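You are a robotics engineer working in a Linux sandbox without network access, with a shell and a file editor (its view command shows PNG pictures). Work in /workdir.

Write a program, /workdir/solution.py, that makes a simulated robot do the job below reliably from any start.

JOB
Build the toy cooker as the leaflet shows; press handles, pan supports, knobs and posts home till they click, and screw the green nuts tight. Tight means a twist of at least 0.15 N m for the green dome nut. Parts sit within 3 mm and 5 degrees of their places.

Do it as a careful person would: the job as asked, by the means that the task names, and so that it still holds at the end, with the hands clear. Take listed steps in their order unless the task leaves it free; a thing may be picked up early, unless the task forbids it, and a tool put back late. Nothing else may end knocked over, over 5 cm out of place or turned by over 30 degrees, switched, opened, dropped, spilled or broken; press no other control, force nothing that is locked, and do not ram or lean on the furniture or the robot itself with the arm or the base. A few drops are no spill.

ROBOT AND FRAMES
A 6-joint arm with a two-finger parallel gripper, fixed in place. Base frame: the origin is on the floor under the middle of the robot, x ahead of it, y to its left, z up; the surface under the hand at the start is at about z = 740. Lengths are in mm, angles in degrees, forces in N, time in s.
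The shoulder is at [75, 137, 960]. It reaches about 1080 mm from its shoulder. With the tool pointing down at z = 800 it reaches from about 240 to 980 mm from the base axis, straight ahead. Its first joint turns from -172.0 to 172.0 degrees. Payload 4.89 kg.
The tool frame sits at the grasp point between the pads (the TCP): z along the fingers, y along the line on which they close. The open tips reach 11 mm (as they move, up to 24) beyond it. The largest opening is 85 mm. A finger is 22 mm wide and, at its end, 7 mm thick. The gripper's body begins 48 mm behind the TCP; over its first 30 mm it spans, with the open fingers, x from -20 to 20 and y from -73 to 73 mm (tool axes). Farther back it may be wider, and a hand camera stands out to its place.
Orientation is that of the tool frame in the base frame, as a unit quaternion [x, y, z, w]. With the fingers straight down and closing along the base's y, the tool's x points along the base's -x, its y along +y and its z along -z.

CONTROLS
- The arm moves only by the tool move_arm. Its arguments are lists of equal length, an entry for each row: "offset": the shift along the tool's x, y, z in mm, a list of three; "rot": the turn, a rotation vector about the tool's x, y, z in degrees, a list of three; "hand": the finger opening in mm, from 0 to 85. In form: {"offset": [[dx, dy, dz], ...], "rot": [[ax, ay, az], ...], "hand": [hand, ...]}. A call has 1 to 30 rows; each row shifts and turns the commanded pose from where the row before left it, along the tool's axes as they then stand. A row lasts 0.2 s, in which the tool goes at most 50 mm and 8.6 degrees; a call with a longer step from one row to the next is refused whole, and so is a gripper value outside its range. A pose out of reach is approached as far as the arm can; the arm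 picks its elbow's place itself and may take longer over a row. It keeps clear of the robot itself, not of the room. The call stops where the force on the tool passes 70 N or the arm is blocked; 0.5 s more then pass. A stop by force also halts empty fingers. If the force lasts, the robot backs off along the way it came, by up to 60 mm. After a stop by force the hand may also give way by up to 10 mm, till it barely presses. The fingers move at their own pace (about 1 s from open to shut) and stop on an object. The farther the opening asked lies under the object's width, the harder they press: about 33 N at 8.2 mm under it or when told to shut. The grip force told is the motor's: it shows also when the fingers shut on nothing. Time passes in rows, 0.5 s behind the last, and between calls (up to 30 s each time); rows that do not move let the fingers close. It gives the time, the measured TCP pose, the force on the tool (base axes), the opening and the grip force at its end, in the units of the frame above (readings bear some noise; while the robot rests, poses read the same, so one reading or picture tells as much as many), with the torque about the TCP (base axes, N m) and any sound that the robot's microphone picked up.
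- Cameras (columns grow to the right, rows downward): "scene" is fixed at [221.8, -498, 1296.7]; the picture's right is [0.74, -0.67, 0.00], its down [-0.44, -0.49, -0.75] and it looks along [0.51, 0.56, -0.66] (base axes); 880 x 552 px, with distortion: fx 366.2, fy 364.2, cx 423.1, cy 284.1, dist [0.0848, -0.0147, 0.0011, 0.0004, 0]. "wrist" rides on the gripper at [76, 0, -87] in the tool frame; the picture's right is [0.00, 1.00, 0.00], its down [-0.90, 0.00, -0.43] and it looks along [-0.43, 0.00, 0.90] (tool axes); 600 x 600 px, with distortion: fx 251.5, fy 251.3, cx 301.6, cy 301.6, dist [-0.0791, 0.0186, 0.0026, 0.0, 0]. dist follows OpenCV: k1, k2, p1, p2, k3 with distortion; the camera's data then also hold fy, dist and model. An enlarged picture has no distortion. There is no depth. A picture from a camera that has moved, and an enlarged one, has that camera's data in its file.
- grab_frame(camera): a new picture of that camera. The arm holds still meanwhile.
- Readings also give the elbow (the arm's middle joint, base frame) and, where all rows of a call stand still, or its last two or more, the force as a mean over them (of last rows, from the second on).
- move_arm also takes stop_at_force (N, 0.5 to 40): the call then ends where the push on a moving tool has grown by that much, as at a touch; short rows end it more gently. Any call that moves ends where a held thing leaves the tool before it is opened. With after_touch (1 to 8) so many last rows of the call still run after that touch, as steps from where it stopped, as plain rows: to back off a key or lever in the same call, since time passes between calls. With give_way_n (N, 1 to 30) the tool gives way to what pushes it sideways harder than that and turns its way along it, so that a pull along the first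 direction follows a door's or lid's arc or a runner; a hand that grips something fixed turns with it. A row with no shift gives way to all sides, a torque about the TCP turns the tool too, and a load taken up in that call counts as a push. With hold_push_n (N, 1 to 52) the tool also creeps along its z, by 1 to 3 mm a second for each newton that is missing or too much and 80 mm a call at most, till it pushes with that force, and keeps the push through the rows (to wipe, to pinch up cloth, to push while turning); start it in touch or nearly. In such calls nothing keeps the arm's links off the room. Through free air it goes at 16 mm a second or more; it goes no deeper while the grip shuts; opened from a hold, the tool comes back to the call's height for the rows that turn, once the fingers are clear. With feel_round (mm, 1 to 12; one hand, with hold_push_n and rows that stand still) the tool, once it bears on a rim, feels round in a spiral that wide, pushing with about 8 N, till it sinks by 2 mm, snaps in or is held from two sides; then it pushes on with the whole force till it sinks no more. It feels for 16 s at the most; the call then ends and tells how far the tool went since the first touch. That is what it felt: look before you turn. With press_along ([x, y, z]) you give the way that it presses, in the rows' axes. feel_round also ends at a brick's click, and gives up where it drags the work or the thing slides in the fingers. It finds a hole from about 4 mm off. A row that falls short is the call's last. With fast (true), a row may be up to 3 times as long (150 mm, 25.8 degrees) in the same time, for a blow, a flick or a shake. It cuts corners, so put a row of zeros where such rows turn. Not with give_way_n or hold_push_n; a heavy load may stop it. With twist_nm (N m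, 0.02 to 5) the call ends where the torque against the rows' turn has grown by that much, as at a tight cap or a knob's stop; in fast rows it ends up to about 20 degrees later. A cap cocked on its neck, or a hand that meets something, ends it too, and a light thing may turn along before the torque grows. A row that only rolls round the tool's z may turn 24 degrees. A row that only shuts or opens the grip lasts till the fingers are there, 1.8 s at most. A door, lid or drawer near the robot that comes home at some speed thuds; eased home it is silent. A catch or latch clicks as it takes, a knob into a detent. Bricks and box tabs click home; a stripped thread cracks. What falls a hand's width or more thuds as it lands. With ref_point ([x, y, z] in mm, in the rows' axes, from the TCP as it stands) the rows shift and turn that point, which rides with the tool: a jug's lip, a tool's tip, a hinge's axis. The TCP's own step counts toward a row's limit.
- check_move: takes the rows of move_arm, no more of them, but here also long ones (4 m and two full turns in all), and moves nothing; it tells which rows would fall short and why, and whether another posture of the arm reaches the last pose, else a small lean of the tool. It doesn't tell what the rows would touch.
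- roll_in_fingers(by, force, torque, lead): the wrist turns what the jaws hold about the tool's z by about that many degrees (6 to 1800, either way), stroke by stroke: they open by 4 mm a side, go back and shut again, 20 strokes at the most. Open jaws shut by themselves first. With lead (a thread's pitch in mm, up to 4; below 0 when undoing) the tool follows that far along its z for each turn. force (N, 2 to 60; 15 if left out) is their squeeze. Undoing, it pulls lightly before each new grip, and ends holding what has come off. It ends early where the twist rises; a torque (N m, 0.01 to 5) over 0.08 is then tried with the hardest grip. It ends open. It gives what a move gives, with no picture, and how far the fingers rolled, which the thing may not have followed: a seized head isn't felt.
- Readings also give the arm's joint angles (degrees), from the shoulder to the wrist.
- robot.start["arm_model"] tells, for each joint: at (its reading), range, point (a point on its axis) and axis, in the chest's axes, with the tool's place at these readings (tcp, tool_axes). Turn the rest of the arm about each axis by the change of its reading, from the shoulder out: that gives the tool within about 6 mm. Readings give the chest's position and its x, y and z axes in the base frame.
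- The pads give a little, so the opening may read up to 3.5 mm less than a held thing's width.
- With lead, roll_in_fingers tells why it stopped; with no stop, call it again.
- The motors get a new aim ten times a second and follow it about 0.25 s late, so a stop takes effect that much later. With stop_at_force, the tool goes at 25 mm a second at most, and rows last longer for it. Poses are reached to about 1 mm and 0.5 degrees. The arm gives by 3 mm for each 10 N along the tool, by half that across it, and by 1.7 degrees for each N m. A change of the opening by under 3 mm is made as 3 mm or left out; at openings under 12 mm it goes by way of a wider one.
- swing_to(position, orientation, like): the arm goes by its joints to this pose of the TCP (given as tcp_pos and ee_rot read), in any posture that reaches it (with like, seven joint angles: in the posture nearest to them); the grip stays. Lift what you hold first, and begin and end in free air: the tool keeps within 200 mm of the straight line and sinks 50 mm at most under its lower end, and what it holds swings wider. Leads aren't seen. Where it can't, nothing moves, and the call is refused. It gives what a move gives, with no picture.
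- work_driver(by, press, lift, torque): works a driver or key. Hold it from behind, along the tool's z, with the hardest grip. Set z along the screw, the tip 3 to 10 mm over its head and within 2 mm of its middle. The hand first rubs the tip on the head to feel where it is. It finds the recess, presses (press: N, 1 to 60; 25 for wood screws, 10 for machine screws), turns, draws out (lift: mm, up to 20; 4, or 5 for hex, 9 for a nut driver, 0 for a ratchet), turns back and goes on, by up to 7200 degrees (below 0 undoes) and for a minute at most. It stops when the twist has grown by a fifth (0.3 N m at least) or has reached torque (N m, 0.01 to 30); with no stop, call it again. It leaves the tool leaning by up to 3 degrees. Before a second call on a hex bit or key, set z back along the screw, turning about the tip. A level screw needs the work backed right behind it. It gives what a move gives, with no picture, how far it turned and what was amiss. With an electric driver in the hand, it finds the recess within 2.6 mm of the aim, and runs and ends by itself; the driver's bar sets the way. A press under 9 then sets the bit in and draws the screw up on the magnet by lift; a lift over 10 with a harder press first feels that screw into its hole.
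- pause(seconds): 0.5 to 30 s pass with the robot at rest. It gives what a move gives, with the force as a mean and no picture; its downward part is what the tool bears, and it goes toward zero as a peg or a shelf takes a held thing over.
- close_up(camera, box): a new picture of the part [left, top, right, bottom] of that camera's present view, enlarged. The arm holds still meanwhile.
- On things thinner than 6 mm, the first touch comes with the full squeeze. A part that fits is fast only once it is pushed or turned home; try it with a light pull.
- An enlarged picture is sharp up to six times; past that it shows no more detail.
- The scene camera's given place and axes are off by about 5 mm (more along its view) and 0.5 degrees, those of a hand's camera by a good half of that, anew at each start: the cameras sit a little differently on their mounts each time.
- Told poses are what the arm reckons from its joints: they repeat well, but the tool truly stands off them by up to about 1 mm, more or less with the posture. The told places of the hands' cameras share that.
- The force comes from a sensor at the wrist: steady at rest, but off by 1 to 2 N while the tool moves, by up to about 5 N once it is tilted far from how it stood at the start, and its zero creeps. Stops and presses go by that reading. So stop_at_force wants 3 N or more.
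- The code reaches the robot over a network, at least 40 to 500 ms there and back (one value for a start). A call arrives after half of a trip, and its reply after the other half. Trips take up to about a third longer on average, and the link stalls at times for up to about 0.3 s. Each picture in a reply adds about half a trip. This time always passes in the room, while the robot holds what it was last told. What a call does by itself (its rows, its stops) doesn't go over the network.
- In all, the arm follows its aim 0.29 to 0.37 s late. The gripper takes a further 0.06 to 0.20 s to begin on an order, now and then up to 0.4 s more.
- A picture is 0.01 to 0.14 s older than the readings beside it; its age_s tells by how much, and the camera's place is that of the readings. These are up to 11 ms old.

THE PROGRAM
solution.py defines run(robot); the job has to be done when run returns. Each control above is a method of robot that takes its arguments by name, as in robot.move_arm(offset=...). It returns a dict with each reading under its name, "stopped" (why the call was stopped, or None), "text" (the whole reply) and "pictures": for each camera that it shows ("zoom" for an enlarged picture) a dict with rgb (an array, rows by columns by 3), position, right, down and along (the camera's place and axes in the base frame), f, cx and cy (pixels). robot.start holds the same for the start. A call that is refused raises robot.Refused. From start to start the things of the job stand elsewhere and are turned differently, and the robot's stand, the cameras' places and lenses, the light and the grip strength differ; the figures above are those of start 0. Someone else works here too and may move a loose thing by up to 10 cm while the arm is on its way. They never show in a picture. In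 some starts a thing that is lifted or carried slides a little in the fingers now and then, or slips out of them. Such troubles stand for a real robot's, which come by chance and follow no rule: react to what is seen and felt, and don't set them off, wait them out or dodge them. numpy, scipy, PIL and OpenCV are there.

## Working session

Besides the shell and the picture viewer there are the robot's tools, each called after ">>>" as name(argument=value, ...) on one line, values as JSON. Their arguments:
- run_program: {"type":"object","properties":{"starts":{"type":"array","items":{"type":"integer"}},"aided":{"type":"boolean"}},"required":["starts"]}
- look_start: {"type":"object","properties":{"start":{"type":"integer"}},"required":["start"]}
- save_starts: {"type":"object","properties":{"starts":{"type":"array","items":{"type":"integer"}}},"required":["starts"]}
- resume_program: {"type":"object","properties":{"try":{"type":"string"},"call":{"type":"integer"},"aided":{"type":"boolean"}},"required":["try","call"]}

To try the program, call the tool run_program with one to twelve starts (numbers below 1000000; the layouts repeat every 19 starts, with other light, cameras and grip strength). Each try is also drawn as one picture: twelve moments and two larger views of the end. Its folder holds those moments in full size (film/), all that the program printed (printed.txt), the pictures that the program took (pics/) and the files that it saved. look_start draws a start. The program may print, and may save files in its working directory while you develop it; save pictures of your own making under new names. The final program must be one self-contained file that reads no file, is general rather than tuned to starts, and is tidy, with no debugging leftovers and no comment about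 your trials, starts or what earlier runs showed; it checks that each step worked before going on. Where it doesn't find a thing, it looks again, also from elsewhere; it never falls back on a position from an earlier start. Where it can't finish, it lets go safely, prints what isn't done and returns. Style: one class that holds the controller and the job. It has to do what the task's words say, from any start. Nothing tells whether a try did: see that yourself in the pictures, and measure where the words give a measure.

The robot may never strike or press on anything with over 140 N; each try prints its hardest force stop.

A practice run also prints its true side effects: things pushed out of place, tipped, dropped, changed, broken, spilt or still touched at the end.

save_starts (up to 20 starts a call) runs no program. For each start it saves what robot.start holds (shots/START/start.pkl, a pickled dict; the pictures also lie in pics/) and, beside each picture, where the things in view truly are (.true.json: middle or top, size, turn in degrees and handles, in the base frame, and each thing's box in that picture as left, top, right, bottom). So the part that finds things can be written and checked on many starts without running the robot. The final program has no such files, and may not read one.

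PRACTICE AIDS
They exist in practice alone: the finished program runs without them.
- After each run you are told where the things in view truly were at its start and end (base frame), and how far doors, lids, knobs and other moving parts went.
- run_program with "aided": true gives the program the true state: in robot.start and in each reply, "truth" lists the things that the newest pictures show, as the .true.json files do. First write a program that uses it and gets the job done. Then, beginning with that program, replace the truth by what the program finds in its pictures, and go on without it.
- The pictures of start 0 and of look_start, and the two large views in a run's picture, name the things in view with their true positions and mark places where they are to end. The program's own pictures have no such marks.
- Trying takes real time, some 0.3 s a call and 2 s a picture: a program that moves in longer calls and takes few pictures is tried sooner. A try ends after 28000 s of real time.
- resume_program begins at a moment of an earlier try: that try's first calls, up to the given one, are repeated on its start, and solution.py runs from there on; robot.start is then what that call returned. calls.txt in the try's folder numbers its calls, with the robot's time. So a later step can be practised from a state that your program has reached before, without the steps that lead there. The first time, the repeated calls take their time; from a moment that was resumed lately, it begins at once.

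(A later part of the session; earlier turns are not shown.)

View /workdir/runs/033_start134/film.png

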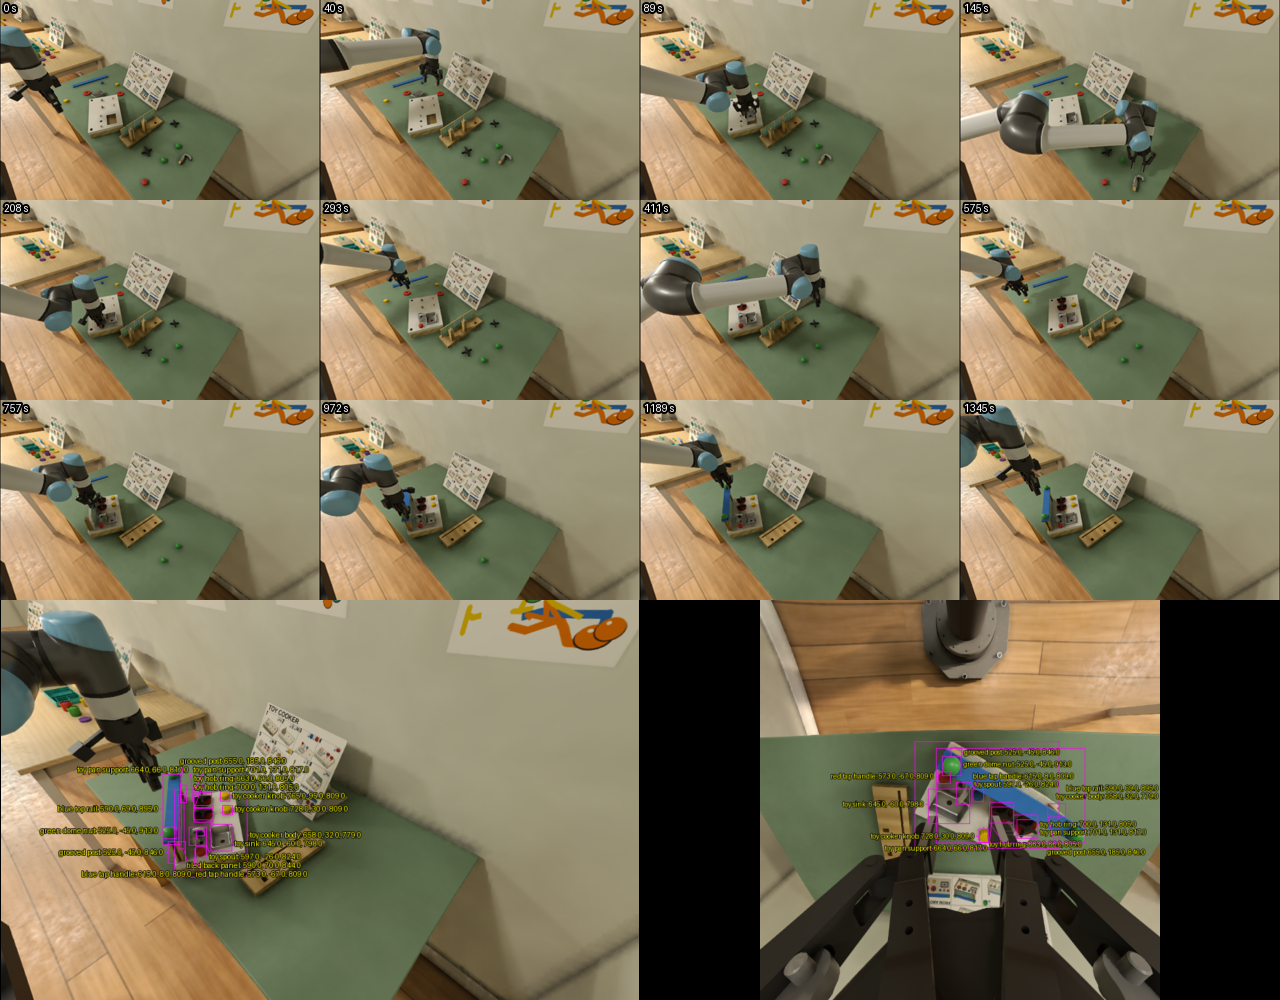

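```bash
cd /workdir && cat w/at.py; cat w/pick.py; cat w/rep.py; sed -n 33,270p runs/033_start134/log.txt | grep -v "load\|look " | cut -c1-170
```

```text
# python3 w/at.py size cols run:from:to:x,y,z ... : the best hand-camera picture of a point in a range of calls
exec(open('w/h.py').read())
import os
size=int(sys.argv[1]); ims=[]
for a in sys.argv[3:]:
    run,lo,hi,p=a.split(':'); p=np.array(eval(p),float); c=[]
    for f in glob.glob(f'runs/{run}/pics/*.json'):
        n=int(os.path.basename(f).split('_')[0])
        if 'scene' in f or 'true' in f or not int(lo)<=n<=int(hi): continue
        j=json.load(open(f)); d=p-j['position']; z=d@j['along']
        if z<20: continue
        u,v=j['cx']+j['f']*(d@j['right'])/z,j['cy']+j['f']*(d@j['down'])/z
        if 60<u<540 and 60<v<430: c.append((min(j['f']/z,3)-z/400,f,u,v,j['f']/z,n))
    if not c: print('none',a); continue
    _,f,u,v,s,n=max(c); r=95*s
    im=Image.open(f[:-4]+'png').convert('RGB').crop((int(u-r),int(v-r),int(u+r),int(v+r))).resize((size,size),Image.BICUBIC)
    im=np.array(im,float); im=np.clip(im*170/np.percentile(im,92),0,255).astype(np.uint8)
    cv2.putText(im,f"{run[4:]} {n}",(4,16),0,.5,(0,255,255),1); ims.append(im)
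sheet(ims,int(sys.argv[2]))
# python3 w/pick.py size cols run:call ... : overlays of recorded fits
__name__='x'; exec(open('w/rec.py').read())
b=make(0); ims=[]; size=int(sys.argv[1])
for a in sys.argv[3:]:
    run,call=a.split(':')
    for r in records(run):
        if str(r['call']) in call.split(','):
          for v in restore(b,run,r):
            im=overlay(b,v,r['name'],r['after'],size,ignore=own(b,r),load=r['tag']!='load')
            cv2.putText(im,f"{run[4:]} {r['call']} {r['tag']}",(4,16),0,.5,(0,255,255),1); ims.append(im)
sheet(ims,int(sys.argv[2]))
import sys,re
t=open(f'runs/{sys.argv[1]}/replies.txt').read().split('\n-- ')
for a in sys.argv[2:]:
    lo,_,hi=a.partition('-')
    for b in t:
        n=int(b.lstrip('- ').split()[0])
        if int(lo)<=n<=int(hi or lo):
            print(' | '.join(l.strip() for l in b.split('\n') if not re.match(r'\s*(chest|elbow|joint|ee_rot|mean force)',l)))
[54 123] grip spout lean 0 skew 0 off [-0.15 -0.    0.54] width 19.6 force 27.1 [0.0, 0.0, 0.7]
[60 136] laid 1.0245274293459943 stopped in row 11: the force on the tool changed by as much as was asked; the commanded pose now lies on the row's line, as far along as 
[68 151] grip spout lean 45 skew 0.0 off [-0.29 -0.   -0.43] width 18.9 force 26.6 [0.4, -1.1, 1.2]
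[73 161] body [ 0.05  0.15 -0.21  0.    0.    0.  ] share 0.74
[75 166] above off [-0.35  0.25 18.39  0.08  0.21  0.06] F [-1.6, 1.0, -0.5] M [-0.05, -0.19, -0.12] w 18.9 clicks 0 
[76 168] down off [-0.15 -0.27 -0.08  0.03  0.12  0.04] F [-1.3, 1.0, 0.4] M [-0.02, -0.16, -0.1] w 18.9 clicks 0 stopped in row 9: the force on
[76 168] pressed off [-0.15 -0.27 -0.08  0.03  0.12  0.04] F [-1.3, 1.0, 0.4] M [-0.02, -0.16, -0.1] w 18.9 clicks 0 stopped in row 9: the force on
[79 172] sits spout [0.5  0.33 1.06] share 0.94 311 335
[79 172] ===== 2 red handle
[86 193] grip red handle lean 0 skew 0 off [-0.43 -0.   -0.46] width 23.1 force 25.3 [-0.4, 0.0, 0.3]
[91 203] body [-0.39 -0.21  0.04  0.    0.    0.04] share 1.00
[92 206] above off [-0.18  0.29 13.39  0.14 -0.2  -0.02] F [-0.4, -0.7, 0.0] M [0.1, -0.05, 0.01] w 23.1 clicks 0 
[93 208] down off [-0.25 -0.24  1.19  0.14 -0.2  -0.02] F [-0.2, 0.5, 0.9] M [-0.07, -0.03, 0.0] w 23.1 clicks 0 stopped in row 6: the force on
[93 208] pressed off [-0.25 -0.24  1.19  0.14 -0.2  -0.02] F [-0.2, 0.5, 0.9] M [-0.07, -0.03, 0.0] w 23.1 clicks 0 stopped in row 6: the force on
[96 212] sits red handle [ 0.16 -0.89  0.36] share 1.00 178 178
[102 223] top press 20 0.897410686408648 [-0.6, 0.2, 3.0] 0
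[104 227] top press 35 -0.20258931359137478 [-0.1, -0.3, 0.9] 1
[105 228] ===== 3 blue handle
[112 247] grip blue handle lean 0 skew 0 off [ 0.19  0.   -0.55] width 24.1 force 26.0 [0.2, 0.4, 0.4]
[117 258] body [-0.   -0.02  0.18  0.    0.   -0.02] share 0.86
[118 261] above off [ 0.12 -0.15 13.83  0.13  0.06  0.14] F [-0.3, -1.0, 1.1] M [0.16, -0.02, 0.01] w 24.1 clicks 1 
[119 263] down off [0.03 0.35 0.83 0.13 0.06 0.14] F [0.3, -0.1, 1.2] M [0.04, 0.0, 0.01] w 24.1 clicks 1 stopped in row 7: the force on
[119 263] pressed off [0.03 0.35 0.83 0.13 0.06 0.14] F [0.3, -0.1, 1.2] M [0.04, 0.0, 0.01] w 24.1 clicks 1 stopped in row 7: the force on
[122 267] sits blue handle [ 0.29 -0.75  0.35] share 1.00 178 178
[128 278] top press 20 -0.1798078325524557 [-0.9, -0.3, 3.3] 1
[129 280] ===== 4 ring
[136 300] grip ring lean 0 skew 0 off [-0.3   0.   -1.91] width 55.6 force 25.0 [0.0, -0.3, 1.8]
[141 308] body [ 0.13  0.28 -0.21  0.    0.    0.03] share 0.98
[143 313] above off [-0.09 -0.28 22.9  -0.38  0.14 -0.04] F [-0.3, -0.2, -0.1] M [0.03, -0.03, 0.0] w 55.6 clicks 2 
[144 316] down off [-0.28  0.09 -0.2  -0.38  0.14 -0.04] F [-0.3, -0.7, 1.2] M [0.11, -0.05, 0.02] w 55.6 clicks 2 stopped in row 10: the force o
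[144 316] pressed off [-0.28  0.09 -0.2  -0.38  0.14 -0.04] F [-0.3, -0.7, 1.2] M [0.11, -0.05, 0.02] w 55.6 clicks 2 stopped in row 10: the force o
[147 320] sits ring [0.43 0.23 0.48] share 0.93 392 420
[147 320] ===== 5 ring
[154 337] grip ring lean 0 skew 0 off [ 0.32 -0.   -0.4 ] width 55.6 force 26.1 [-0.3, -0.3, 1.7]
[159 345] body [-0.03  0.28  0.06  0.    0.   -0.02] share 0.95
[160 348] above off [ 0.36 -0.08 22.33 -0.2   0.22 -0.16] F [0.0, 0.1, 0.1] M [0.0, -0.01, 0.01] w 55.6 clicks 2 
[161 351] down off [ 0.12  0.12 -0.37 -0.09  0.19 -0.16] F [-0.2, -1.0, 1.0] M [0.16, -0.02, 0.02] w 55.6 clicks 2 stopped in row 10: the force o
[161 351] pressed off [ 0.12  0.12 -0.37 -0.09  0.19 -0.16] F [-0.2, -1.0, 1.0] M [0.16, -0.02, 0.02] w 55.6 clicks 2 stopped in row 10: the force o
[164 355] sits ring [0.45 0.09 0.23] share 0.91 378 420
[164 355] ===== 6 support
[171 375] grip support lean 0 skew 0 off [ 0.15 -0.    0.22] width 29.6 force 26.8 [0.1, -0.5, 1.1]
[176 385] body [ 0.29 -0.3   0.11  0.    0.    0.02] share 0.94
[177 388] above off [ 0.03  0.05 12.8  -0.07  0.23 -0.42] F [-0.9, -0.8, 0.4] M [0.11, -0.12, 0.02] w 29.6 clicks 2 
[178 390] down off [ 0.18 -0.32  1.3  -0.    0.14  0.15] F [-0.2, -0.4, 1.9] M [0.08, -0.02, 0.02] w 29.6 clicks 2 stopped in row 7: the force on
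[178 390] pressed off [ 0.18 -0.32  1.3  -0.    0.14  0.15] F [-0.2, -0.4, 1.9] M [0.08, -0.02, 0.02] w 29.6 clicks 2 stopped in row 7: the force on
[181 394] sits support [ 0.37 -1.34  0.49] share 0.94 418 448
[187 405] top press 20 0.15805587152158296 [-1.0, -0.2, 2.6] 1
[188 406] ===== 7 support
[195 426] grip support lean -12 skew 0 off [-0.25  0.   -1.21] width 58.0 force 25.7 [0.0, 0.0, 1.7]
[201 438] laid -0.21344835013337615 stopped in row 11: the force on the tool changed by as much as was asked; the commanded pose now lies on the row's line, as far along 
[209 454] grip support lean 0 skew 0 off [ 0.08  0.   -0.38] width 29.6 force 25.8 [-0.4, 0.2, 1.4]
[214 464] body [-0.39  0.23 -0.2   0.    0.    0.01] share 0.92
[216 468] above off [-0.16 -0.27 11.65 -0.25  0.02 -0.1 ] F [-0.1, 0.1, 0.2] M [0.0, 0.0, 0.01] w 29.6 clicks 3 
[217 470] down off [-0.08 -0.22  1.65 -0.25  0.02 -0.1 ] F [0.1, 0.2, 0.9] M [0.07, 0.03, 0.01] w 29.6 clicks 3 stopped in row 6: the force on
[219 474] pushed off [ 0.2  -0.3   1.55 -0.25  0.02 -0.1 ] F [0.0, -0.2, 3.1] M [0.05, 0.05, 0.01] w 29.6 clicks 3 
[219 474] pressed off [ 0.2  -0.3   1.55 -0.25  0.02 -0.1 ] F [0.0, -0.2, 3.1] M [0.05, 0.05, 0.01] w 29.6 clicks 3 
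[222 478] sits support [ 0.57 -1.27  0.65] share 0.95 426 450
[228 489] top press 20 0.3575609434234366 [-0.3, -0.1, 0.9] 1
[229 490] ===== 8 knob
[236 509] grip knob lean -12 skew 0 off [0.83 0.   0.05] width 29.6 force 27.0 [-0.3, 0.0, 0.8]
[242 520] laid -0.0792989284173018 stopped in row 11: the force on the tool changed by as much as was asked; the commanded pose now lies on the row's line, as far along a
[250 535] grip knob lean 0 skew 0 off [ 0.29  0.   -0.21] width 29.6 force 25.4 [-0.6, 0.4, 0.6]
[255 544] body [ 0.42 -0.31  0.13  0.    0.   -0.01] share 0.97
[263 556] above off [-0.51  0.52 13.68  0.36  0.17 -0.36] F [-0.8, -0.3, 0.2] M [0.05, -0.12, 0.01] w 29.6 clicks 4 
[264 558] down off [-0.31  0.17  1.88  0.36  0.17 -0.36] F [-0.1, 0.1, 1.1] M [-0.03, -0.07, 0.03] w 29.6 clicks 4 stopped in row 6: the force on
[266 561] pushed off [ 0.06  0.21  0.68  0.21  0.23 -0.25] F [-0.1, 0.8, 3.1] M [-0.2, 0.01, 0.07] w 29.6 clicks 5 
[266 561] pressed off [ 0.06  0.21  0.68  0.21  0.23 -0.25] F [-0.1, 0.8, 3.1] M [-0.2, 0.01, 0.07] w 29.6 clicks 5 
[269 565] sits knob [ 0.23 -0.11  0.85] share 0.91 191 219
[269 565] ===== 9 knob
[277 585] grip knob lean 0 skew 0 off [ 0.05  0.   -0.11] width 29.2 force 24.4 [-0.9, 0.4, 0.7]
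[282 594] body [-0.16  0.17  0.08  0.    0.   -0.03] share 1.00
[283 597] above off [-0.32 -0.16 13.85  0.03 -0.05 -0.17] F [-0.8, 0.4, -0.4] M [-0.06, -0.14, 0.03] w 29.2 clicks 5 
[284 599] down off [-0.02  0.13  1.55  0.03 -0.05 -0.17] F [-0.5, -0.4, 1.2] M [0.06, -0.1, 0.01] w 29.2 clicks 5 stopped in row 6: the force on
[286 602] pushed off [ 0.23  0.5   1.45  0.15 -0.25 -0.17] F [-0.4, -0.3, 3.0] M [0.05, -0.03, 0.01] w 29.2 clicks 5 
[286 602] pressed off [ 0.23  0.5   1.45  0.15 -0.25 -0.17] F [-0.4, -0.3, 3.0] M [0.05, -0.03, 0.01] w 29.2 clicks 5 
[289 606] sits knob [ 0.55 -0.94  0.59] share 0.91 192 218
[295 617] top press 20 -0.2510977253226656 [-1.2, -0.1, 3.1] 1
[296 619] ===== 10 post
[303 635] grip post lean 0 skew 0 off [ 0.25 -0.   -1.22] width 20.0 force 26.2 [-0.3, -0.1, 0.3]
[308 646] body [-0.28 -0.23  0.    0.    0.    0.03] share 0.99
[309 649] above off [ 0.01  0.62 18.06  0.2  -0.01  0.14] F [0.2, -0.1, 0.7] M [0.02, 0.02, 0.02] w 20.0 clicks 6 
[310 651] down off [ 0.09  0.67  0.36  0.2  -0.01  0.14] F [-0.9, 0.2, 0.5] M [0.0, -0.12, 0.03] w 20.0 clicks 6 stopped in row 9: the force on
[310 651] pressed off [ 0.09  0.67  0.36  0.2  -0.01  0.14] F [-0.9, 0.2, 0.5] M [0.0, -0.12, 0.03] w 20.0 clicks 6 stopped in row 9: the force on
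[313 655] sits post [ 0.73 -0.21  0.48] share 0.96 263 271
[319 666] top press 20 -1.1549308786831034 [-0.2, 0.3, 0.4] 1
[320 667] ===== 11 post
[327 684] grip post lean 0 skew 0 off [ 0.37  0.   -0.32] width 20.0 force 26.0 [-0.7, 0.0, 0.6]
[332 696] body [ 0.2   0.5   0.06  0.    0.   -0.03] share 0.97
[334 700] above off [ 0.23  0.21 18.7   0.38 -0.09 -0.02] F [-1.2, -0.1, -0.3] M [0.02, -0.19, 0.0] w 20.0 clicks 7 
[335 702] down off [ 0.33  0.04 -0.    0.38 -0.09 -0.02] F [-1.3, -0.4, 1.0] M [0.06, -0.17, 0.02] w 20.0 clicks 7 stopped in row 9: the force on
[335 702] pressed off [ 0.33  0.04 -0.    0.38 -0.09 -0.02] F [-1.3, -0.4, 1.0] M [0.06, -0.17, 0.02] w 20.0 clicks 7 stopped in row 9: the force on
[338 707] sits post [ 0.63 -0.46  0.59] share 0.98 261 263
[344 717] top press 20 -1.411707757038016 [0.4, -0.6, 0.7] 1
[345 718] ===== 12 panel
[352 734] grip panel lean 0 skew 0 off [-0.35  0.   -0.36] width 4.8 force 26.9 [-0.7, 0.6, 1.8]
[357 744] body [-0.22 -0.4   0.05  0.    0.    0.01] share 0.83
[362 757] gauged off [  0.02 -24.     0.05  -0.07  -0.05  -0.1 ] F [-1.2, 0.2, 0.2] M [0.04, -0.23, 0.01] w 4.8 clicks 8 
[368 765] above off [-0.01  0.07 92.74 -0.05  0.16 -0.13] F [-1.1, 0.0, -1.1] M [-0.01, -0.16, 0.01] w 4.8 clicks 8 
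[369 768] down off [-0.31 -0.21 83.34 -0.05  0.16 -0.13] F [-0.9, 0.6, -0.7] M [-0.09, -0.14, 0.02] w 4.8 clicks 8 
[371 773] further off [ 0.3  -0.63 -0.1  -0.01 -0.   -0.13] F [-0.9, -0.2, 0.4] M [0.05, -0.12, 0.04] w 4.8 clicks 8 stopped in row 24: the force o
[371 773] pressed off [ 0.3  -0.63 -0.1  -0.01 -0.   -0.13] F [-0.9, -0.2, 0.4] M [0.05, -0.12, 0.04] w 4.8 clicks 8 stopped in row 24: the force o
[381 794] sits panel [ 0.14 -0.13  0.27] share 0.37 -27 763
[381 794] ===== 13 rail
[389 815] grip rail lean 0 skew 0 off [-0.36 -0.    0.36] width 34.1 force 26.8 [-1.6, -0.3, -0.1]
[394 825] body [-0.01  0.1  -0.05  0.    0.   -0.04] share 0.84
[399 834] gauged off [ 0.62 -6.85 17.41 -0.02 -0.04 -0.25] F [-0.2, 0.1, 2.3] M [0.03, -0.02, 0.02] w 34.1 clicks 8 
[409 847] above off [ 0.1   0.19 21.31 -0.01 -0.26  0.27] F [-0.8, 0.3, -0.6] M [-0.07, -0.11, 0.01] w 34.1 clicks 8 
[410 849] down off [ 0.13  0.55 12.71 -0.01 -0.26  0.27] F [-0.5, 0.7, -0.7] M [-0.12, -0.07, 0.02] w 34.1 clicks 8 
[412 851] further off [ 0.6   0.38 -0.13 -0.05 -0.1   0.27] F [-0.4, -0.3, 0.3] M [0.09, -0.11, 0.02] w 34.1 clicks 8 stopped in row 6: the force on
[412 851] pressed off [ 0.6   0.38 -0.13 -0.05 -0.1   0.27] F [-0.4, -0.3, 0.3] M [0.09, -0.11, 0.02] w 34.1 clicks 8 stopped in row 6: the force on
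[415 855] sits rail [0.22 0.48 0.52] share 0.95 269 279
[415 855] ===== 14 nut
[423 875] grip nut lean 0 skew 0 off [0.4  0.   0.55] width 25.6 force 24.7 [-0.6, -0.2, 0.6]
[428 885] body [-0.27  0.09  0.    0.    0.   -0.05] share 0.75
[433 894] gauged off [ 5.01  4.02  7.98  0.05 -0.01  0.11] F [-0.5, 0.0, 3.3] M [0.02, -0.05, 0.03] w 25.6 clicks 8 
[436 898] above off [-0.    0.16 11.7  -0.11  0.11  0.1 ] F [-0.4, 1.0, -0.4] M [-0.12, -0.04, 0.02] w 25.6 clicks 8 
[437 899] down off [-0.    0.16  7.5  -0.11  0.11  0.1 ] F [-0.6, -0.1, 0.2] M [0.01, -0.11, 0.02] w 25.2 clicks 8 stopped in row 3: the force on
[439 903] pushed off [ 0.83  0.55  5.9  -0.11  0.11  0.1 ] F [-1.0, 1.1, 2.6] M [-0.03, -0.1, 0.02] w 25.2 clicks 8 
[439 903] pressed off [ 0.83  0.55  5.9  -0.11  0.11  0.1 ] F [-1.0, 1.1, 2.6] M [-0.03, -0.1, 0.02] w 25.2 clicks 8 
[443 972] rolled {'stopped': None, 'tcp_pos': [524.5, -44.8, 928.9], 'grip_width': 38.4} [':', '1040.0', 'strokes:', '7']
[445 1041] rolled {'stopped': None, 'tcp_pos': [524.6, -44.2, 928.6], 'grip_width': 38.7} [':', '1040.0', 'strokes:', '7']
[448 1064] rolled {'stopped': 'the twist at the wrist rose to the torque asked for', 'tcp_pos': [525.1, -45.0, 930.6], 'grip_width': 39.6} [':', '98.0', 'strokes:', '3', 
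[450 1066] sits nut [1.66 1.39 0.74] share 1.00 168 168
[450 1066] ===== 15 nut
[457 1084] grip nut lean 0 skew 0 off [ 0.12 -0.   -0.25] width 25.2 force 23.5 [0.1, 0.7, 0.2]
[462 1095] body [-0.12  2.48 -0.03  0.    0.   -0.27] share 0.73
[467 1104] gauged off [ 4.9   5.59  7.23  0.11 -0.06  0.21] F [-0.6, 0.3, 2.9] M [-0.05, -0.07, 0.02] w 25.2 clicks 8 
[475 1114] above off [ 0.16  0.48 11.7   0.14 -0.14  0.25] F [-0.6, 0.4, -0.7] M [-0.05, -0.12, 0.02] w 25.2 clicks 8 
[476 1116] down off [ 0.51  0.13  6.1   0.14 -0.14  0.25] F [0.0, 1.1, 0.3] M [-0.11, -0.08, 0.0] w 25.2 clicks 8 stopped in row 4: the force on
[478 1119] pushed off [ 0.51  0.13  6.1   0.14 -0.14  0.13] F [-0.1, 0.8, 0.4] M [-0.1, -0.08, 0.01] w 25.2 clicks 8 
[478 1119] pressed off [ 0.51  0.13  6.1   0.14 -0.14  0.13] F [-0.1, 0.8, 0.4] M [-0.1, -0.08, 0.01] w 25.2 clicks 8 
[481 1188] rolled {'stopped': None, 'tcp_pos': [655.2, 185.0, 928.1], 'grip_width': 38.4} [':', '1050.0', 'strokes:', '7']
[485 1262] rolled {'stopped': None, 'tcp_pos': [655.4, 184.8, 928.3], 'grip_width': 38.4} [':', '1050.0', 'strokes:', '7']
[487 1293] rolled {'stopped': 'the twist at the wrist rose to the torque asked for', 'tcp_pos': [655.2, 185.1, 929.8], 'grip_width': 38.7} [':', '152.0', 'strokes:', '4',
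[489 1295] sits nut [1.03 0.16 0.88] share 0.99 184 186
[489 1295] ===== 16
[489 1295] ===== 14 sink
[501 1321] sits sink [0.26 1.1  0.28] share 0.91 1711 1977
[501 1321] ===== 15 spout
[511 1342] sits spout [ 0.45 -0.39  0.59] share 0.34 -178 638
[511 1342] ===== 16
```

```bash
cd /workdir && ls runs/033_start134/pics | grep -v json | tr '\n' ' ' | cut -c1-1500; echo; python3 - <<'EOF'
import re
calls=[int(x.split()[1]) for x in open('runs/033_start134/replies.txt') if x.startswith('-- ') and ('grab_frame' in x or 'close_up' in x)]
print([(i+1,c) for i,c in enumerate(calls) if c>340])
EOF
```

```text
000_scene.png 000_wrist.png 002_wrist.png 005_wrist.png 007_wrist.png 010_wrist.png 012_wrist.png 015_wrist.png 018_wrist.png 022_wrist.png 024_wrist.png 028_wrist.png 031_wrist.png 033_wrist.png 038_zoom.png 049_zoom.png 050_wrist.png 061_zoom.png 066_zoom.png 076_zoom.png 083_zoom.png 093_zoom.png 094_wrist.png 102_zoom.png 106_zoom.png 115_zoom.png 116_wrist.png 122_zoom.png 136_zoom.png 145_zoom.png 146_wrist.png 152_zoom.png 163_zoom.png 173_zoom.png 174_wrist.png 180_zoom.png 184_zoom.png 192_zoom.png 193_wrist.png 199_zoom.png 203_zoom.png 211_zoom.png 212_wrist.png 218_zoom.png 229_zoom.png 238_zoom.png 244_zoom.png 253_zoom.png 254_wrist.png 262_zoom.png 273_zoom.png 282_zoom.png 288_zoom.png 297_zoom.png 298_wrist.png 312_zoom.png 316_zoom.png 325_zoom.png 326_wrist.png 334_zoom.png 344_zoom.png 353_zoom.png 354_wrist.png 359_zoom.png 369_zoom.png 378_zoom.png 379_wrist.png 385_zoom.png 396_zoom.png 404_wrist.png 405_wrist.png 413_wrist.png 419_wrist.png 424_zoom.png 426_zoom.png 428_zoom.png 430_zoom.png 434_zoom.png 443_wrist.png 444_wrist.png 451_wrist.png 462_wrist.png 466_zoom.png 469_zoom.png 478_zoom.png 479_wrist.png 487_zoom.png 504_zoom.png 507_zoom.png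 515_zoom.png 516_wrist.png 524_zoom.png 546_zoom.png 549_zoom.png 552_zoom.png 555_zoom.png 558_zoom.png 560_zoom.png 562_zoom.png 566_zoom.png 569_zoom.png 

[(67, 348), (68, 356), (69, 357), (70, 364), (71, 370), (72, 375), (73, 377), (74, 379), (75, 381), (76, 384), (77, 393), (78, 394), (79, 401), (80, 411), (81, 415), (82, 418), (83, 427), (84, 428), (85, 435), (86, 450), (87, 453), (88, 461), (89, 462), (90, 469), (91, 489), (92, 492), (93, 495), (94, 498), (95, 501), (96, 503), (97, 505), (98, 508), (99, 511)]
```

```bash
cd /workdir && R=033_start134; P=586,-28,815; python3 w/at.py 300 4 $R:370:390:$P $R:400:406:$P $R:410:420:$P $R:423:431:$P $R:440:445:$P $R:450:463:$P $R:465:470:$P $R:478:480:$P $R:486:505:$P $R:514:525:$P $R:545:556:$P $R:557:570:$P
```

```text
none 033_start134:370:390:586,-28,815
none 033_start134:514:525:586,-28,815
none 033_start134:545:556:586,-28,815
```

View /workdir/w/a.png

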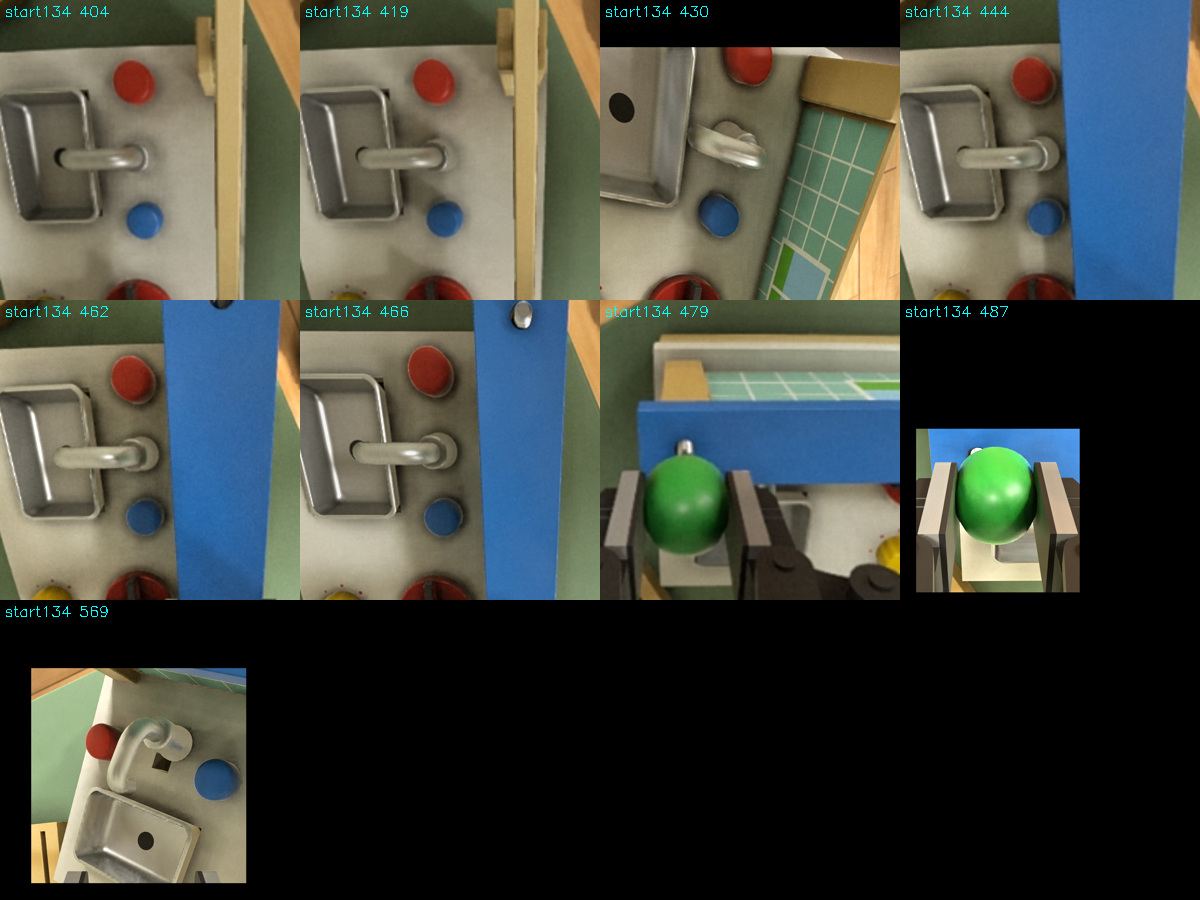

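```bash
cd /workdir && python3 w/rep.py 033_start134 429-449 | cut -c1-640; ls runs/033_start134 runs/033_start134/film
```

```text
429 move_arm {'offset': [0.9, 6.3, 0.2], 'rot': 3, 'hand': 16.0} | time: 887.2 | tcp_pos: [530.0, -40.4, 959.3] | wrist_force: [-0.8, -0.2, -0.6] | wrist_torque: [0.03, -0.11, 0.01] | grip_width: 25.6 | gripper_force: 24.5
430 move_arm {'offset': [0.0, -0.0, 2.0], 'rot': 4, 'hand': 16.0, 'stop_at_force': 10} | time: 888.6 | tcp_pos: [529.9, -40.2, 957.1] | wrist_force: [-1.0, 0.1, -0.2] | wrist_torque: [-0.01, -0.14, 0.02] | grip_width: 25.6 | gripper_force: 23.9
431 move_arm {'offset': [0.4, -0.1, 36.0], 'rot': 12, 'hand': 16.0, 'stop_at_force': 5} | time: 890.9 | tcp_pos: [530.1, -40.1, 935.4] | wrist_force: [-1.3, 0.1, 0.5] | wrist_torque: [-0.01, -0.19, 0.02] | grip_width: 25.6 | gripper_force: 24.3 | stopped in row 8: the force on the tool changed by as much as was asked; the commanded pose now lies on the row's line, as far along as the tool got
432 move_arm {'offset': [0.0, 0.0, 0.0], 'rot': 6, 'hand': 16.0, 'hold_push_n': 6, 'press_along': [0.0077, -0.002, 1.0]} | time: 892.7 | tcp_pos: [530.6, -40.3, 935.3] | wrist_force: [-2.2, 0.8, 7.4] | wrist_torque: [-0.04, -0.15, 0.02] | grip_width: 25.6 | gripper_force: 24.9
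433 move_arm {'offset': [0.0, 0.0, 0.0], 'rot': 5, 'hand': 16.0, 'hold_push_n': 2, 'press_along': [0.0077, -0.002, 1.0]} | time: 894.4 | tcp_pos: [529.9, -40.8, 935.4] | wrist_force: [-0.5, 0.0, 3.3] | wrist_torque: [0.02, -0.05, 0.03] | grip_width: 25.6 | gripper_force: 24.8
434 move_arm {'offset': [-0.1, 0.0, -12.0], 'rot': 3, 'hand': 16.0} | time: 895.7 | tcp_pos: [529.5, -40.0, 947.2] | wrist_force: [-0.6, -0.2, -0.8] | wrist_torque: [0.04, -0.08, 0.0] | grip_width: 25.6 | gripper_force: 25.1
435 close_up {'camera': 'wrist', 'box': [255, 301, 358, 404]} | 5.74 times; it has an f, cx and cy of its own
436 move_arm {'offset': [0.8, -6.5, 8.0], 'rot': 4, 'hand': 16.0, 'stop_at_force': 10} | time: 897.7 | tcp_pos: [526.1, -45.9, 939.1] | wrist_force: [-0.4, 1.0, -0.4] | wrist_torque: [-0.12, -0.04, 0.02] | grip_width: 25.6 | gripper_force: 24.9
437 move_arm {'offset': [0.1, -0.1, 13.8], 'rot': 7, 'hand': 16.0, 'stop_at_force': 4} | time: 899.0 | tcp_pos: [526.1, -45.9, 934.9] | wrist_force: [-0.6, -0.1, 0.2] | wrist_torque: [0.01, -0.11, 0.02] | grip_width: 25.2 | gripper_force: 24.2 | stopped in row 3: the force on the tool changed by as much as was asked; the commanded pose now lies on the row's line, as far along as the tool got
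438 move_arm {'offset': [0.0, 0.0, 0.0], 'rot': 6, 'hand': 16.0, 'hold_push_n': 8, 'press_along': [0.0097, -0.0025, 1.0]} | time: 900.9 | tcp_pos: [526.6, -45.4, 933.3] | wrist_force: [-0.5, 3.0, 7.1] | wrist_torque: [0.0, -0.06, 0.02] | grip_width: 25.2 | gripper_force: 23.7
439 move_arm {'offset': [0.0, 0.0, 0.0], 'rot': 5, 'hand': 16.0, 'hold_push_n': 2, 'press_along': [0.0097, -0.0025, 1.0]} | time: 902.6 | tcp_pos: [526.8, -45.3, 933.3] | wrist_force: [-1.0, 1.1, 2.6] | wrist_torque: [-0.03, -0.1, 0.02] | grip_width: 25.2 | gripper_force: 24.0
440 move_arm {'offset': [0.0, 0.0, 0.0], 'rot': 4, 'hand': 40.0} | time: 904.5 | tcp_pos: [525.7, -45.9, 933.1] | wrist_force: [-0.6, 0.4, 0.4] | wrist_torque: [-0.04, -0.09, 0.02] | grip_width: 40.4 | gripper_force: 0.1
441 move_arm {'offset': [-0.7, 0.6, 2.5], 'rot': 4, 'hand': 39.8, 'stop_at_force': 10} | time: 906.0 | tcp_pos: [527.2, -46.1, 930.0] | wrist_force: [-0.3, 0.3, -0.2] | wrist_torque: [-0.03, -0.04, 0.01] | grip_width: 40.4 | gripper_force: 0.1
442 move_arm {'offset': [0.4, 0.0, -0.4], 'rot': 3, 'hand': 39.8} | time: 907.2 | tcp_pos: [526.5, -45.3, 929.8] | wrist_force: [-0.5, 0.7, 0.2] | wrist_torque: [-0.09, -0.08, 0.02] | grip_width: 40.4 | gripper_force: 0.1
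443 roll_in_fingers {'by': 1800, 'force': 20, 'torque': 0.25, 'lead': 1.0} | time: 972.2 | tcp_pos: [524.5, -44.8, 928.9] | wrist_force: [-1.0, 0.5, -0.3] | wrist_torque: [-0.05, -0.16, 0.0] | grip_width: 38.4 | gripper_force: 0.1 | fingers rolled: 1040.0 | strokes: 7
444 move_arm {'offset': [-0.3, 1.7, -1.7], 'rot': 22, 'hand': 39.8, 'stop_at_force': 10} | time: 977.3 | tcp_pos: [526.2, -45.5, 930.3] | wrist_force: [-0.6, 0.6, 0.4] | wrist_torque: [-0.09, -0.11, 0.0] | grip_width: 38.4 | gripper_force: 0.0
445 roll_in_fingers {'by': 1800, 'force': 20, 'torque': 0.25, 'lead': 1.0} | time: 1041.3 | tcp_pos: [524.6, -44.2, 928.6] | wrist_force: [-0.1, -0.2, -0.1] | wrist_torque: [0.04, -0.02, 0.01] | grip_width: 38.7 | gripper_force: 0.1 | fingers rolled: 1040.0 | strokes: 7
446 move_arm {'offset': [-0.8, 1.8, -2.0], 'rot': 22, 'hand': 39.8, 'stop_at_force': 10} | time: 1046.4 | tcp_pos: [526.0, -45.0, 929.9] | wrist_force: [-0.4, 0.1, 0.2] | wrist_torque: [0.0, -0.06, 0.01] | grip_width: 38.7 | gripper_force: 0.0
447 move_arm {'offset': [-0.5, -0.2, -0.4], 'rot': 3, 'hand': 39.8} | time: 1047.7 | tcp_pos: [526.5, -45.7, 930.9] | wrist_force: [-1.1, 0.6, -0.2] | wrist_torque: [-0.07, -0.16, 0.01] | grip_width: 38.7 | gripper_force: 0.0
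448 roll_in_fingers {'by': 1800, 'force': 20, 'torque': 0.25, 'lead': 1.0} | time: 1063.7 | tcp_pos: [525.1, -45.0, 930.6] | wrist_force: [-0.1, 0.1, 0.1] | wrist_torque: [0.01, -0.03, 0.02] | grip_width: 39.6 | gripper_force: 0.0 | fingers rolled: 98.0 | strokes: 3 | stopped: the twist at the wrist rose to the torque asked for
449 move_arm {'offset': [-0.0, -0.0, -55.0], 'rot': 7, 'hand': 39.8} | time: 1065.8 | tcp_pos: [525.2, -44.7, 985.1] | wrist_force: [-0.4, -0.1, -0.9] | wrist_torque: [0.03, -0.06, 0.0] | grip_width: 39.6 | gripper_force: 0.1
runs/033_start134:
calls.txt
film
film.png
log.txt
pics
printed.txt
rec.pkl
replies.txt
solution.py
state_105.pkl
state_129.pkl
state_147.pkl
state_164.pkl
state_188.pkl
state_229.pkl
state_269.pkl
state_296.pkl
state_320.pkl
state_345.pkl
state_381.pkl
state_415.pkl
state_450.pkl
state_47.pkl
state_489.pkl
state_501.pkl
state_511.pkl
state_79.pkl

runs/033_start134/film:
00_0s.png
01_40s.png
02_89s.png
03_145s.png
04_208s.png
05_293s.png
06_411s.png
07_575s.png
08_757s.png
09_972s.png
10_1189s.png
11_1345s.png
```

```bash
cd /workdir && sed -n '/===== 14/,/===== 15/p' runs/029_start102/log.txt | grep -v "load\|look " | cut -c1-170; echo; for r in runs/029_start1* runs/033_start1*; do echo "$r $(sed -n '/===== 14 nut/,/===== 16/p' $r/log.txt | grep -E ' (body|down|pushed|felt) ' | sed -E 's/\[[0-9]+ [0-9]+\] //; s/ F \[.*//; s/share.*//' | python3 -c "
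import sys,re
o=[]
for l in sys.stdin:
    w=l.split()[0]; v=[float(x) for x in re.findall(r'-?\d+\.\d*',l)]
    o.append('%s(%.1f,%.1f,%.1f)'%(w[0],*v[:3]))
print(' '.join(o))")"; done
```

```text
[405 826] ===== 14 nut
[412 846] grip nut lean 0 skew 0 off [ 0.16 -0.   -0.84] width 25.2 force 25.8 [0.2, -1.3, -0.7]
[417 854] body [-0.12 -0.45  0.23  0.    0.   -0.08] share 0.88
[422 863] gauged off [-5.65 -3.5   8.06 -0.12 -0.1   0.  ] F [-0.4, -0.8, 2.5] M [0.15, -0.02, 0.01] w 25.2 clicks 8 
[432 876] above off [-0.22 -0.18 12.3   0.17  0.13 -0.  ] F [0.4, -1.3, -0.8] M [0.2, 0.07, -0.01] w 25.2 clicks 8 
[433 877] down off [ 0.52 -0.39  6.    0.05 -0.21 -0.04] F [0.1, -0.1, 0.6] M [0.24, 0.05, 0.0] w 25.2 clicks 8 stopped in row 4: the force on
[435 881] pushed off [ 0.72 -0.39  6.   -0.09 -0.39 -0.  ] F [0.0, -1.4, 0.6] M [0.24, -0.03, -0.02] w 25.2 clicks 8 
[435 881] pressed off [ 0.72 -0.39  6.   -0.09 -0.39 -0.  ] F [0.0, -1.4, 0.6] M [0.24, -0.03, -0.02] w 25.2 clicks 8 
[440 952] rolled {'stopped': None, 'tcp_pos': [567.3, -301.7, 928.2], 'grip_width': 38.3} [':', '1050.0', 'strokes:', '7']
[442 1023] rolled {'stopped': None, 'tcp_pos': [566.5, -301.4, 926.9], 'grip_width': 38.3} [':', '1050.0', 'strokes:', '7']
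[445 1056] rolled {'stopped': 'the twist at the wrist rose to the torque asked for', 'tcp_pos': [566.7, -301.3, 931.2], 'grip_width': 38.3} [':', '151.0', 'strokes:', '4'
[447 1058] sits nut [ 0.69 -0.87  1.54] share 0.99 184 186
[447 1058] ===== 15 nut

runs/029_start101 b(0.1,-0.2,0.1) d(0.4,0.5,5.5) p(0.5,0.4,5.5) b(0.3,0.8,-0.1) d(0.5,-0.3,5.9) p(0.4,-0.3,5.9)
runs/029_start102 b(-0.1,-0.5,0.2) d(0.5,-0.4,6.0) p(0.7,-0.4,6.0) b(0.0,1.0,-0.2) l(0.4,0.2,605.1) b(-0.1,0.7,-0.0) d(0.8,-1.2,6.3) p(0.9,-1.2,5.9)
runs/029_start103 b(-0.1,-0.0,0.1) d(-0.6,0.5,8.2) p(-0.3,0.2,5.7) b(0.1,0.5,-0.1) d(0.2,-0.3,6.1) p(0.3,-0.3,6.1)
runs/029_start104 b(0.0,-0.1,-0.0) d(0.2,-0.0,5.7) p(0.4,-0.0,5.7) b(0.2,0.5,0.0) d(0.6,-0.9,5.8) p(0.4,-0.7,5.9)
runs/029_start105 b(-0.3,0.1,-0.0) d(0.2,-0.2,5.9) p(0.2,-0.2,5.8) b(0.2,-0.1,-0.0) d(0.2,0.1,5.9) p(0.3,-0.1,5.9)
runs/029_start106 b(0.2,-0.3,-0.0) d(0.3,-0.2,6.1) p(0.2,-0.2,6.1) b(0.2,1.4,-0.1) d(-0.1,-0.3,6.0) p(-0.2,-0.2,6.1)
runs/029_start107 b(-0.4,1.0,0.1) d(0.0,0.5,6.1) p(0.3,0.4,6.0) b(-0.4,-2.2,0.1) d(0.1,0.4,6.1) p(0.2,0.2,6.1)
runs/029_start108 b(-0.1,0.8,-0.1) d(0.8,-0.8,5.7) p(0.6,-0.8,5.7) b(0.1,-0.5,0.1) d(1.1,-0.4,5.9) p(0.9,-0.3,5.9)
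runs/029_start109 b(0.1,-0.0,0.1) d(0.7,0.2,6.2) p(0.7,0.1,6.2) b(0.0,0.3,-0.0) d(0.4,0.1,6.0) p(0.5,-0.0,5.8)
runs/029_start110 b(-0.1,-0.0,-0.1) d(0.6,0.3,5.8) p(0.7,0.3,5.7) b(-0.0,-0.1,-0.0) d(0.2,0.1,5.7) p(0.2,-0.1,5.7)
runs/029_start111 b(-0.3,0.3,-0.0) d(0.7,-0.3,6.0) p(0.7,-0.2,6.0) b(-0.0,-0.2,0.3) d(0.2,-0.7,6.2) p(0.2,-0.5,6.2)
runs/029_start112 b(-0.2,0.1,-0.0) d(0.1,0.2,6.0) p(0.2,0.1,6.0) b(-0.1,-0.7,0.0) d(0.1,0.2,6.2) p(0.2,0.1,6.1)
runs/033_start123 b(-0.9,0.5,-0.1) d(0.0,-0.1,6.1) p(0.1,-0.3,6.0) b(0.5,-1.4,0.1) d(0.3,-0.5,6.0) p(0.4,-0.6,6.0)
runs/033_start124 b(-0.0,0.5,0.2) d(0.4,0.6,5.9) p(0.3,0.6,6.0) b(-0.3,-0.5,-0.1) d(0.8,-0.1,5.8) p(0.7,-0.2,5.8)
runs/033_start125 l(0.6,0.2,712.0) b(-0.2,-0.7,0.1) d(-0.0,-0.2,5.7) p(0.0,-0.3,5.6) b(-0.2,1.6,-0.1) d(-0.0,-0.6,6.2) p(-0.1,-0.7,6.2)
runs/033_start126 b(-0.0,0.1,-0.1) d(0.1,-0.6,5.9) p(0.1,-0.7,5.9) b(0.3,0.1,0.0) d(0.6,-0.5,6.2) p(0.6,-0.5,6.1)
runs/033_start127 b(0.4,0.0,-0.1) d(0.3,-0.5,6.3) p(0.1,-0.4,6.4) b(0.3,0.5,-0.1) d(1.0,-0.1,6.3) p(0.9,-0.2,6.4)
runs/033_start128 b(-0.5,0.0,-0.1) d(0.4,0.1,6.2) p(0.5,-0.1,6.1) b(0.5,-0.4,0.1) d(0.2,-0.0,5.7) p(0.2,0.1,5.7)
runs/033_start129 b(-0.1,0.1,-0.1) d(0.2,-0.4,5.9) p(0.3,-0.5,5.9) b(-0.2,0.7,-0.0) d(-0.2,-0.1,6.0) p(-0.2,-0.1,6.0)
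runs/033_start130 b(-0.4,-0.2,0.1) d(0.3,-0.4,6.0) p(0.2,-0.3,6.0) b(0.1,0.5,-0.1) d(0.8,0.2,6.0) p(0.7,0.2,6.0)
runs/033_start131 b(-0.1,0.2,-0.0) d(0.1,-0.2,6.1) p(-0.0,-0.2,6.1) b(0.0,-0.1,0.0) d(0.2,-0.5,5.8) p(0.1,-0.5,5.8)
runs/033_start132 b(-0.0,-0.6,-0.1) d(0.2,-1.0,6.1) p(0.1,-0.9,6.0) b(0.2,1.0,-0.0) d(1.0,-0.1,6.1) p(1.0,-0.1,6.1)
runs/033_start133 b(-0.2,0.5,-0.1) d(0.7,0.1,6.1) p(0.6,0.2,6.0) b(0.3,-1.0,-0.0) d(0.4,0.7,5.9) p(0.3,0.6,5.9)
runs/033_start134 b(-0.3,0.1,0.0) d(-0.0,0.2,7.5) p(0.8,0.6,5.9) b(-0.1,2.5,-0.0) d(0.5,0.1,6.1) p(0.5,0.1,6.1)
```

```bash
cd /workdir && cat > solution.py <<'EOF'
def run(robot):
    r = robot.grab_frame(camera="scene")
    for t in r.get("truth", []):
        if "spout" in t["name"] or "body" in t["name"] or "sink" in t["name"]:
            print(t)
EOF
sed -n '430,450p' runs/033_start134/calls.txt | cut -c1-150
```

```text
430 888.6 s move_arm
431 890.9 s move_arm
432 892.7 s move_arm
433 894.4 s move_arm
434 895.7 s move_arm
435 895.8 s close_up
436 897.7 s move_arm
437 899.0 s move_arm
438 900.9 s move_arm
439 902.6 s move_arm
440 904.5 s move_arm
441 906.0 s move_arm
442 907.2 s move_arm
443 972.2 s roll_in_fingers
444 977.3 s move_arm
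445 1041.3 s roll_in_fingers
446 1046.4 s move_arm
447 1047.7 s move_arm
448 1063.7 s roll_in_fingers
449 1065.8 s move_arm
450 1065.9 s close_up
```

>>> resume_program(try="033_start134", call=442, aided=true)

```text
start 134: the program ran to its end; ended at 907 s after 1 calls; force stops 0; side effects: none; picture: runs/034_start134/film.png
truly, at the start (base frame, mm): toy cooker body middle [660.0, 30.0, 779.0], turned 61.0 degrees; toy sink middle [743.0, 262.0, 756.0], turned -175.0 degrees; toy spout middle [767.0, -523.0, 748.0], turned 130.0 degrees; toy hob ring middle [876.0, 168.0, 745.0], turned 151.0 degrees; toy hob ring middle [701.0, 362.0, 745.0], turned 87.0 degrees; tiled back panel middle [748.0, -199.0, 788.0], turned -4.0 degrees; blue top rail middle [812.0, 503.0, 745.0], turned -10.0 degrees; red tap handle middle [553.0, -448.0, 749.0], turned 136.0 degrees; blue tap handle middle [860.0, 405.0, 749.0], turned 99.0 degrees; toy pan support middle [925.0, -340.0, 746.0], turned 49.0 degrees; toy cooker knob middle [933.0, 287.0, 749.0], turned -51.0 degrees; grooved post middle [745.0, -249.0, 807.0], turned -94.0 degrees; green dome nut middle [804.0, -452.0, 752.0], turned -175.0 degrees; toy pan support middle [665.0, -348.0, 746.0], turned 156.0 degrees; toy cooker knob middle [549.0, 374.0, 749.0], turned 73.0 degrees; grooved post middle [655.0, -242.0, 807.0], turned -94.0 degrees
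truly, at the end (base frame, mm): toy cooker body middle [658.0, 31.0, 779.0], turned 60.0 degrees; toy sink middle [645.0, -60.0, 798.0], turned -120.0 degrees; toy spout middle [597.0, -26.0, 824.0], turned 56.0 degrees; toy hob ring middle [701.0, 130.0, 805.0], turned -180.0 degrees; toy hob ring middle [664.0, 66.0, 805.0], turned 74.0 degrees; tiled back panel middle [591.0, 71.0, 844.0], turned 60.0 degrees; blue top rail middle [591.0, 69.0, 895.0], turned 60.0 degrees; red tap handle middle [573.0, -67.0, 809.0], turned -150.0 degrees; blue tap handle middle [616.0, 7.0, 809.0], turned 10.0 degrees; toy pan support middle [702.0, 131.0, 817.0], turned 60.0 degrees; toy cooker knob middle [728.0, 29.0, 809.0], turned -83.0 degrees; grooved post middle [525.0, -44.0, 846.0], turned 60.0 degrees; green dome nut middle [525.0, -44.0, 919.0], turned -165.0 degrees; toy pan support middle [664.0, 66.0, 817.0], turned 150.0 degrees; toy cooker knob middle [766.0, 94.0, 809.0], turned 43.0 degrees; grooved post middle [656.0, 185.0, 846.0], turned 60.0 degrees
{'name': 'toy cooker body', 'centre': [658.0, 31.0, 779.0], 'size': [300.0, 190.0, 78.0], 'yaw': 60.0, 'tilt': 0, 'foot_top_z': [740.0, 818.0]}
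{'name': 'toy sink', 'centre': [645.0, -60.0, 798.0], 'size': [85.0, 58.0, 32.0], 'yaw': -120.0, 'tilt': 0, 'foot_top_z': [782.0, 814.0]}
{'name': 'toy spout', 'centre': [597.0, -26.0, 824.0], 'size': [22.0, 53.0, 75.0], 'yaw': 56.0, 'tilt': 4, 'foot_top_z': [784.0, 864.0]}
```

>>> resume_program(try="033_start134", call=437, aided=true)

```text
start 134: the program ran to its end; ended at 899 s after 1 calls; force stops 0; side effects: tc nut0 is still touched; picture: runs/035_start134/film.png
truly, at the start (base frame, mm): toy cooker body middle [660.0, 30.0, 779.0], turned 61.0 degrees; toy sink middle [743.0, 262.0, 756.0], turned -175.0 degrees; toy spout middle [767.0, -523.0, 748.0], turned 130.0 degrees; toy hob ring middle [876.0, 168.0, 745.0], turned 151.0 degrees; toy hob ring middle [701.0, 362.0, 745.0], turned 87.0 degrees; tiled back panel middle [748.0, -199.0, 788.0], turned -4.0 degrees; blue top rail middle [812.0, 503.0, 745.0], turned -10.0 degrees; red tap handle middle [553.0, -448.0, 749.0], turned 136.0 degrees; blue tap handle middle [860.0, 405.0, 749.0], turned 99.0 degrees; toy pan support middle [925.0, -340.0, 746.0], turned 49.0 degrees; toy cooker knob middle [933.0, 287.0, 749.0], turned -51.0 degrees; grooved post middle [745.0, -249.0, 807.0], turned -94.0 degrees; green dome nut middle [804.0, -452.0, 752.0], turned -175.0 degrees; toy pan support middle [665.0, -348.0, 746.0], turned 156.0 degrees; toy cooker knob middle [549.0, 374.0, 749.0], turned 73.0 degrees; grooved post middle [655.0, -242.0, 807.0], turned -94.0 degrees
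truly, at the end (base frame, mm): toy cooker body middle [660.0, 30.0, 779.0], turned 61.0 degrees; toy sink middle [649.0, -60.0, 798.0], turned -119.0 degrees; toy spout middle [610.0, -39.0, 822.0], turned 60.0 degrees; toy hob ring middle [703.0, 130.0, 805.0], turned -179.0 degrees; toy hob ring middle [665.0, 65.0, 805.0], turned 74.0 degrees; tiled back panel middle [592.0, 69.0, 844.0], turned 61.0 degrees; blue top rail middle [592.0, 68.0, 895.0], turned 61.0 degrees; red tap handle middle [576.0, -69.0, 809.0], turned -149.0 degrees; blue tap handle middle [618.0, 6.0, 809.0], turned 10.0 degrees; toy pan support middle [703.0, 130.0, 817.0], turned 60.0 degrees; toy cooker knob middle [731.0, 29.0, 809.0], turned -83.0 degrees; grooved post middle [527.0, -46.0, 846.0], turned 61.0 degrees; green dome nut middle [525.0, -45.0, 920.0], turned -162.0 degrees; toy pan support middle [666.0, 65.0, 817.0], turned 151.0 degrees; toy cooker knob middle [767.0, 94.0, 809.0], turned 44.0 degrees; grooved post middle [657.0, 184.0, 846.0], turned 61.0 degrees
{'name': 'toy cooker body', 'centre': [660.0, 30.0, 779.0], 'size': [300.0, 190.0, 78.0], 'yaw': 61.0, 'tilt': 0, 'foot_top_z': [740.0, 818.0]}
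{'name': 'toy sink', 'centre': [649.0, -60.0, 798.0], 'size': [85.0, 58.0, 32.0], 'yaw': -119.0, 'tilt': 0, 'foot_top_z': [782.0, 814.0]}
{'name': 'toy spout', 'centre': [610.0, -39.0, 822.0], 'size': [22.0, 53.0, 75.0], 'yaw': 60.0, 'tilt': 0, 'foot_top_z': [784.0, 859.0]}
```

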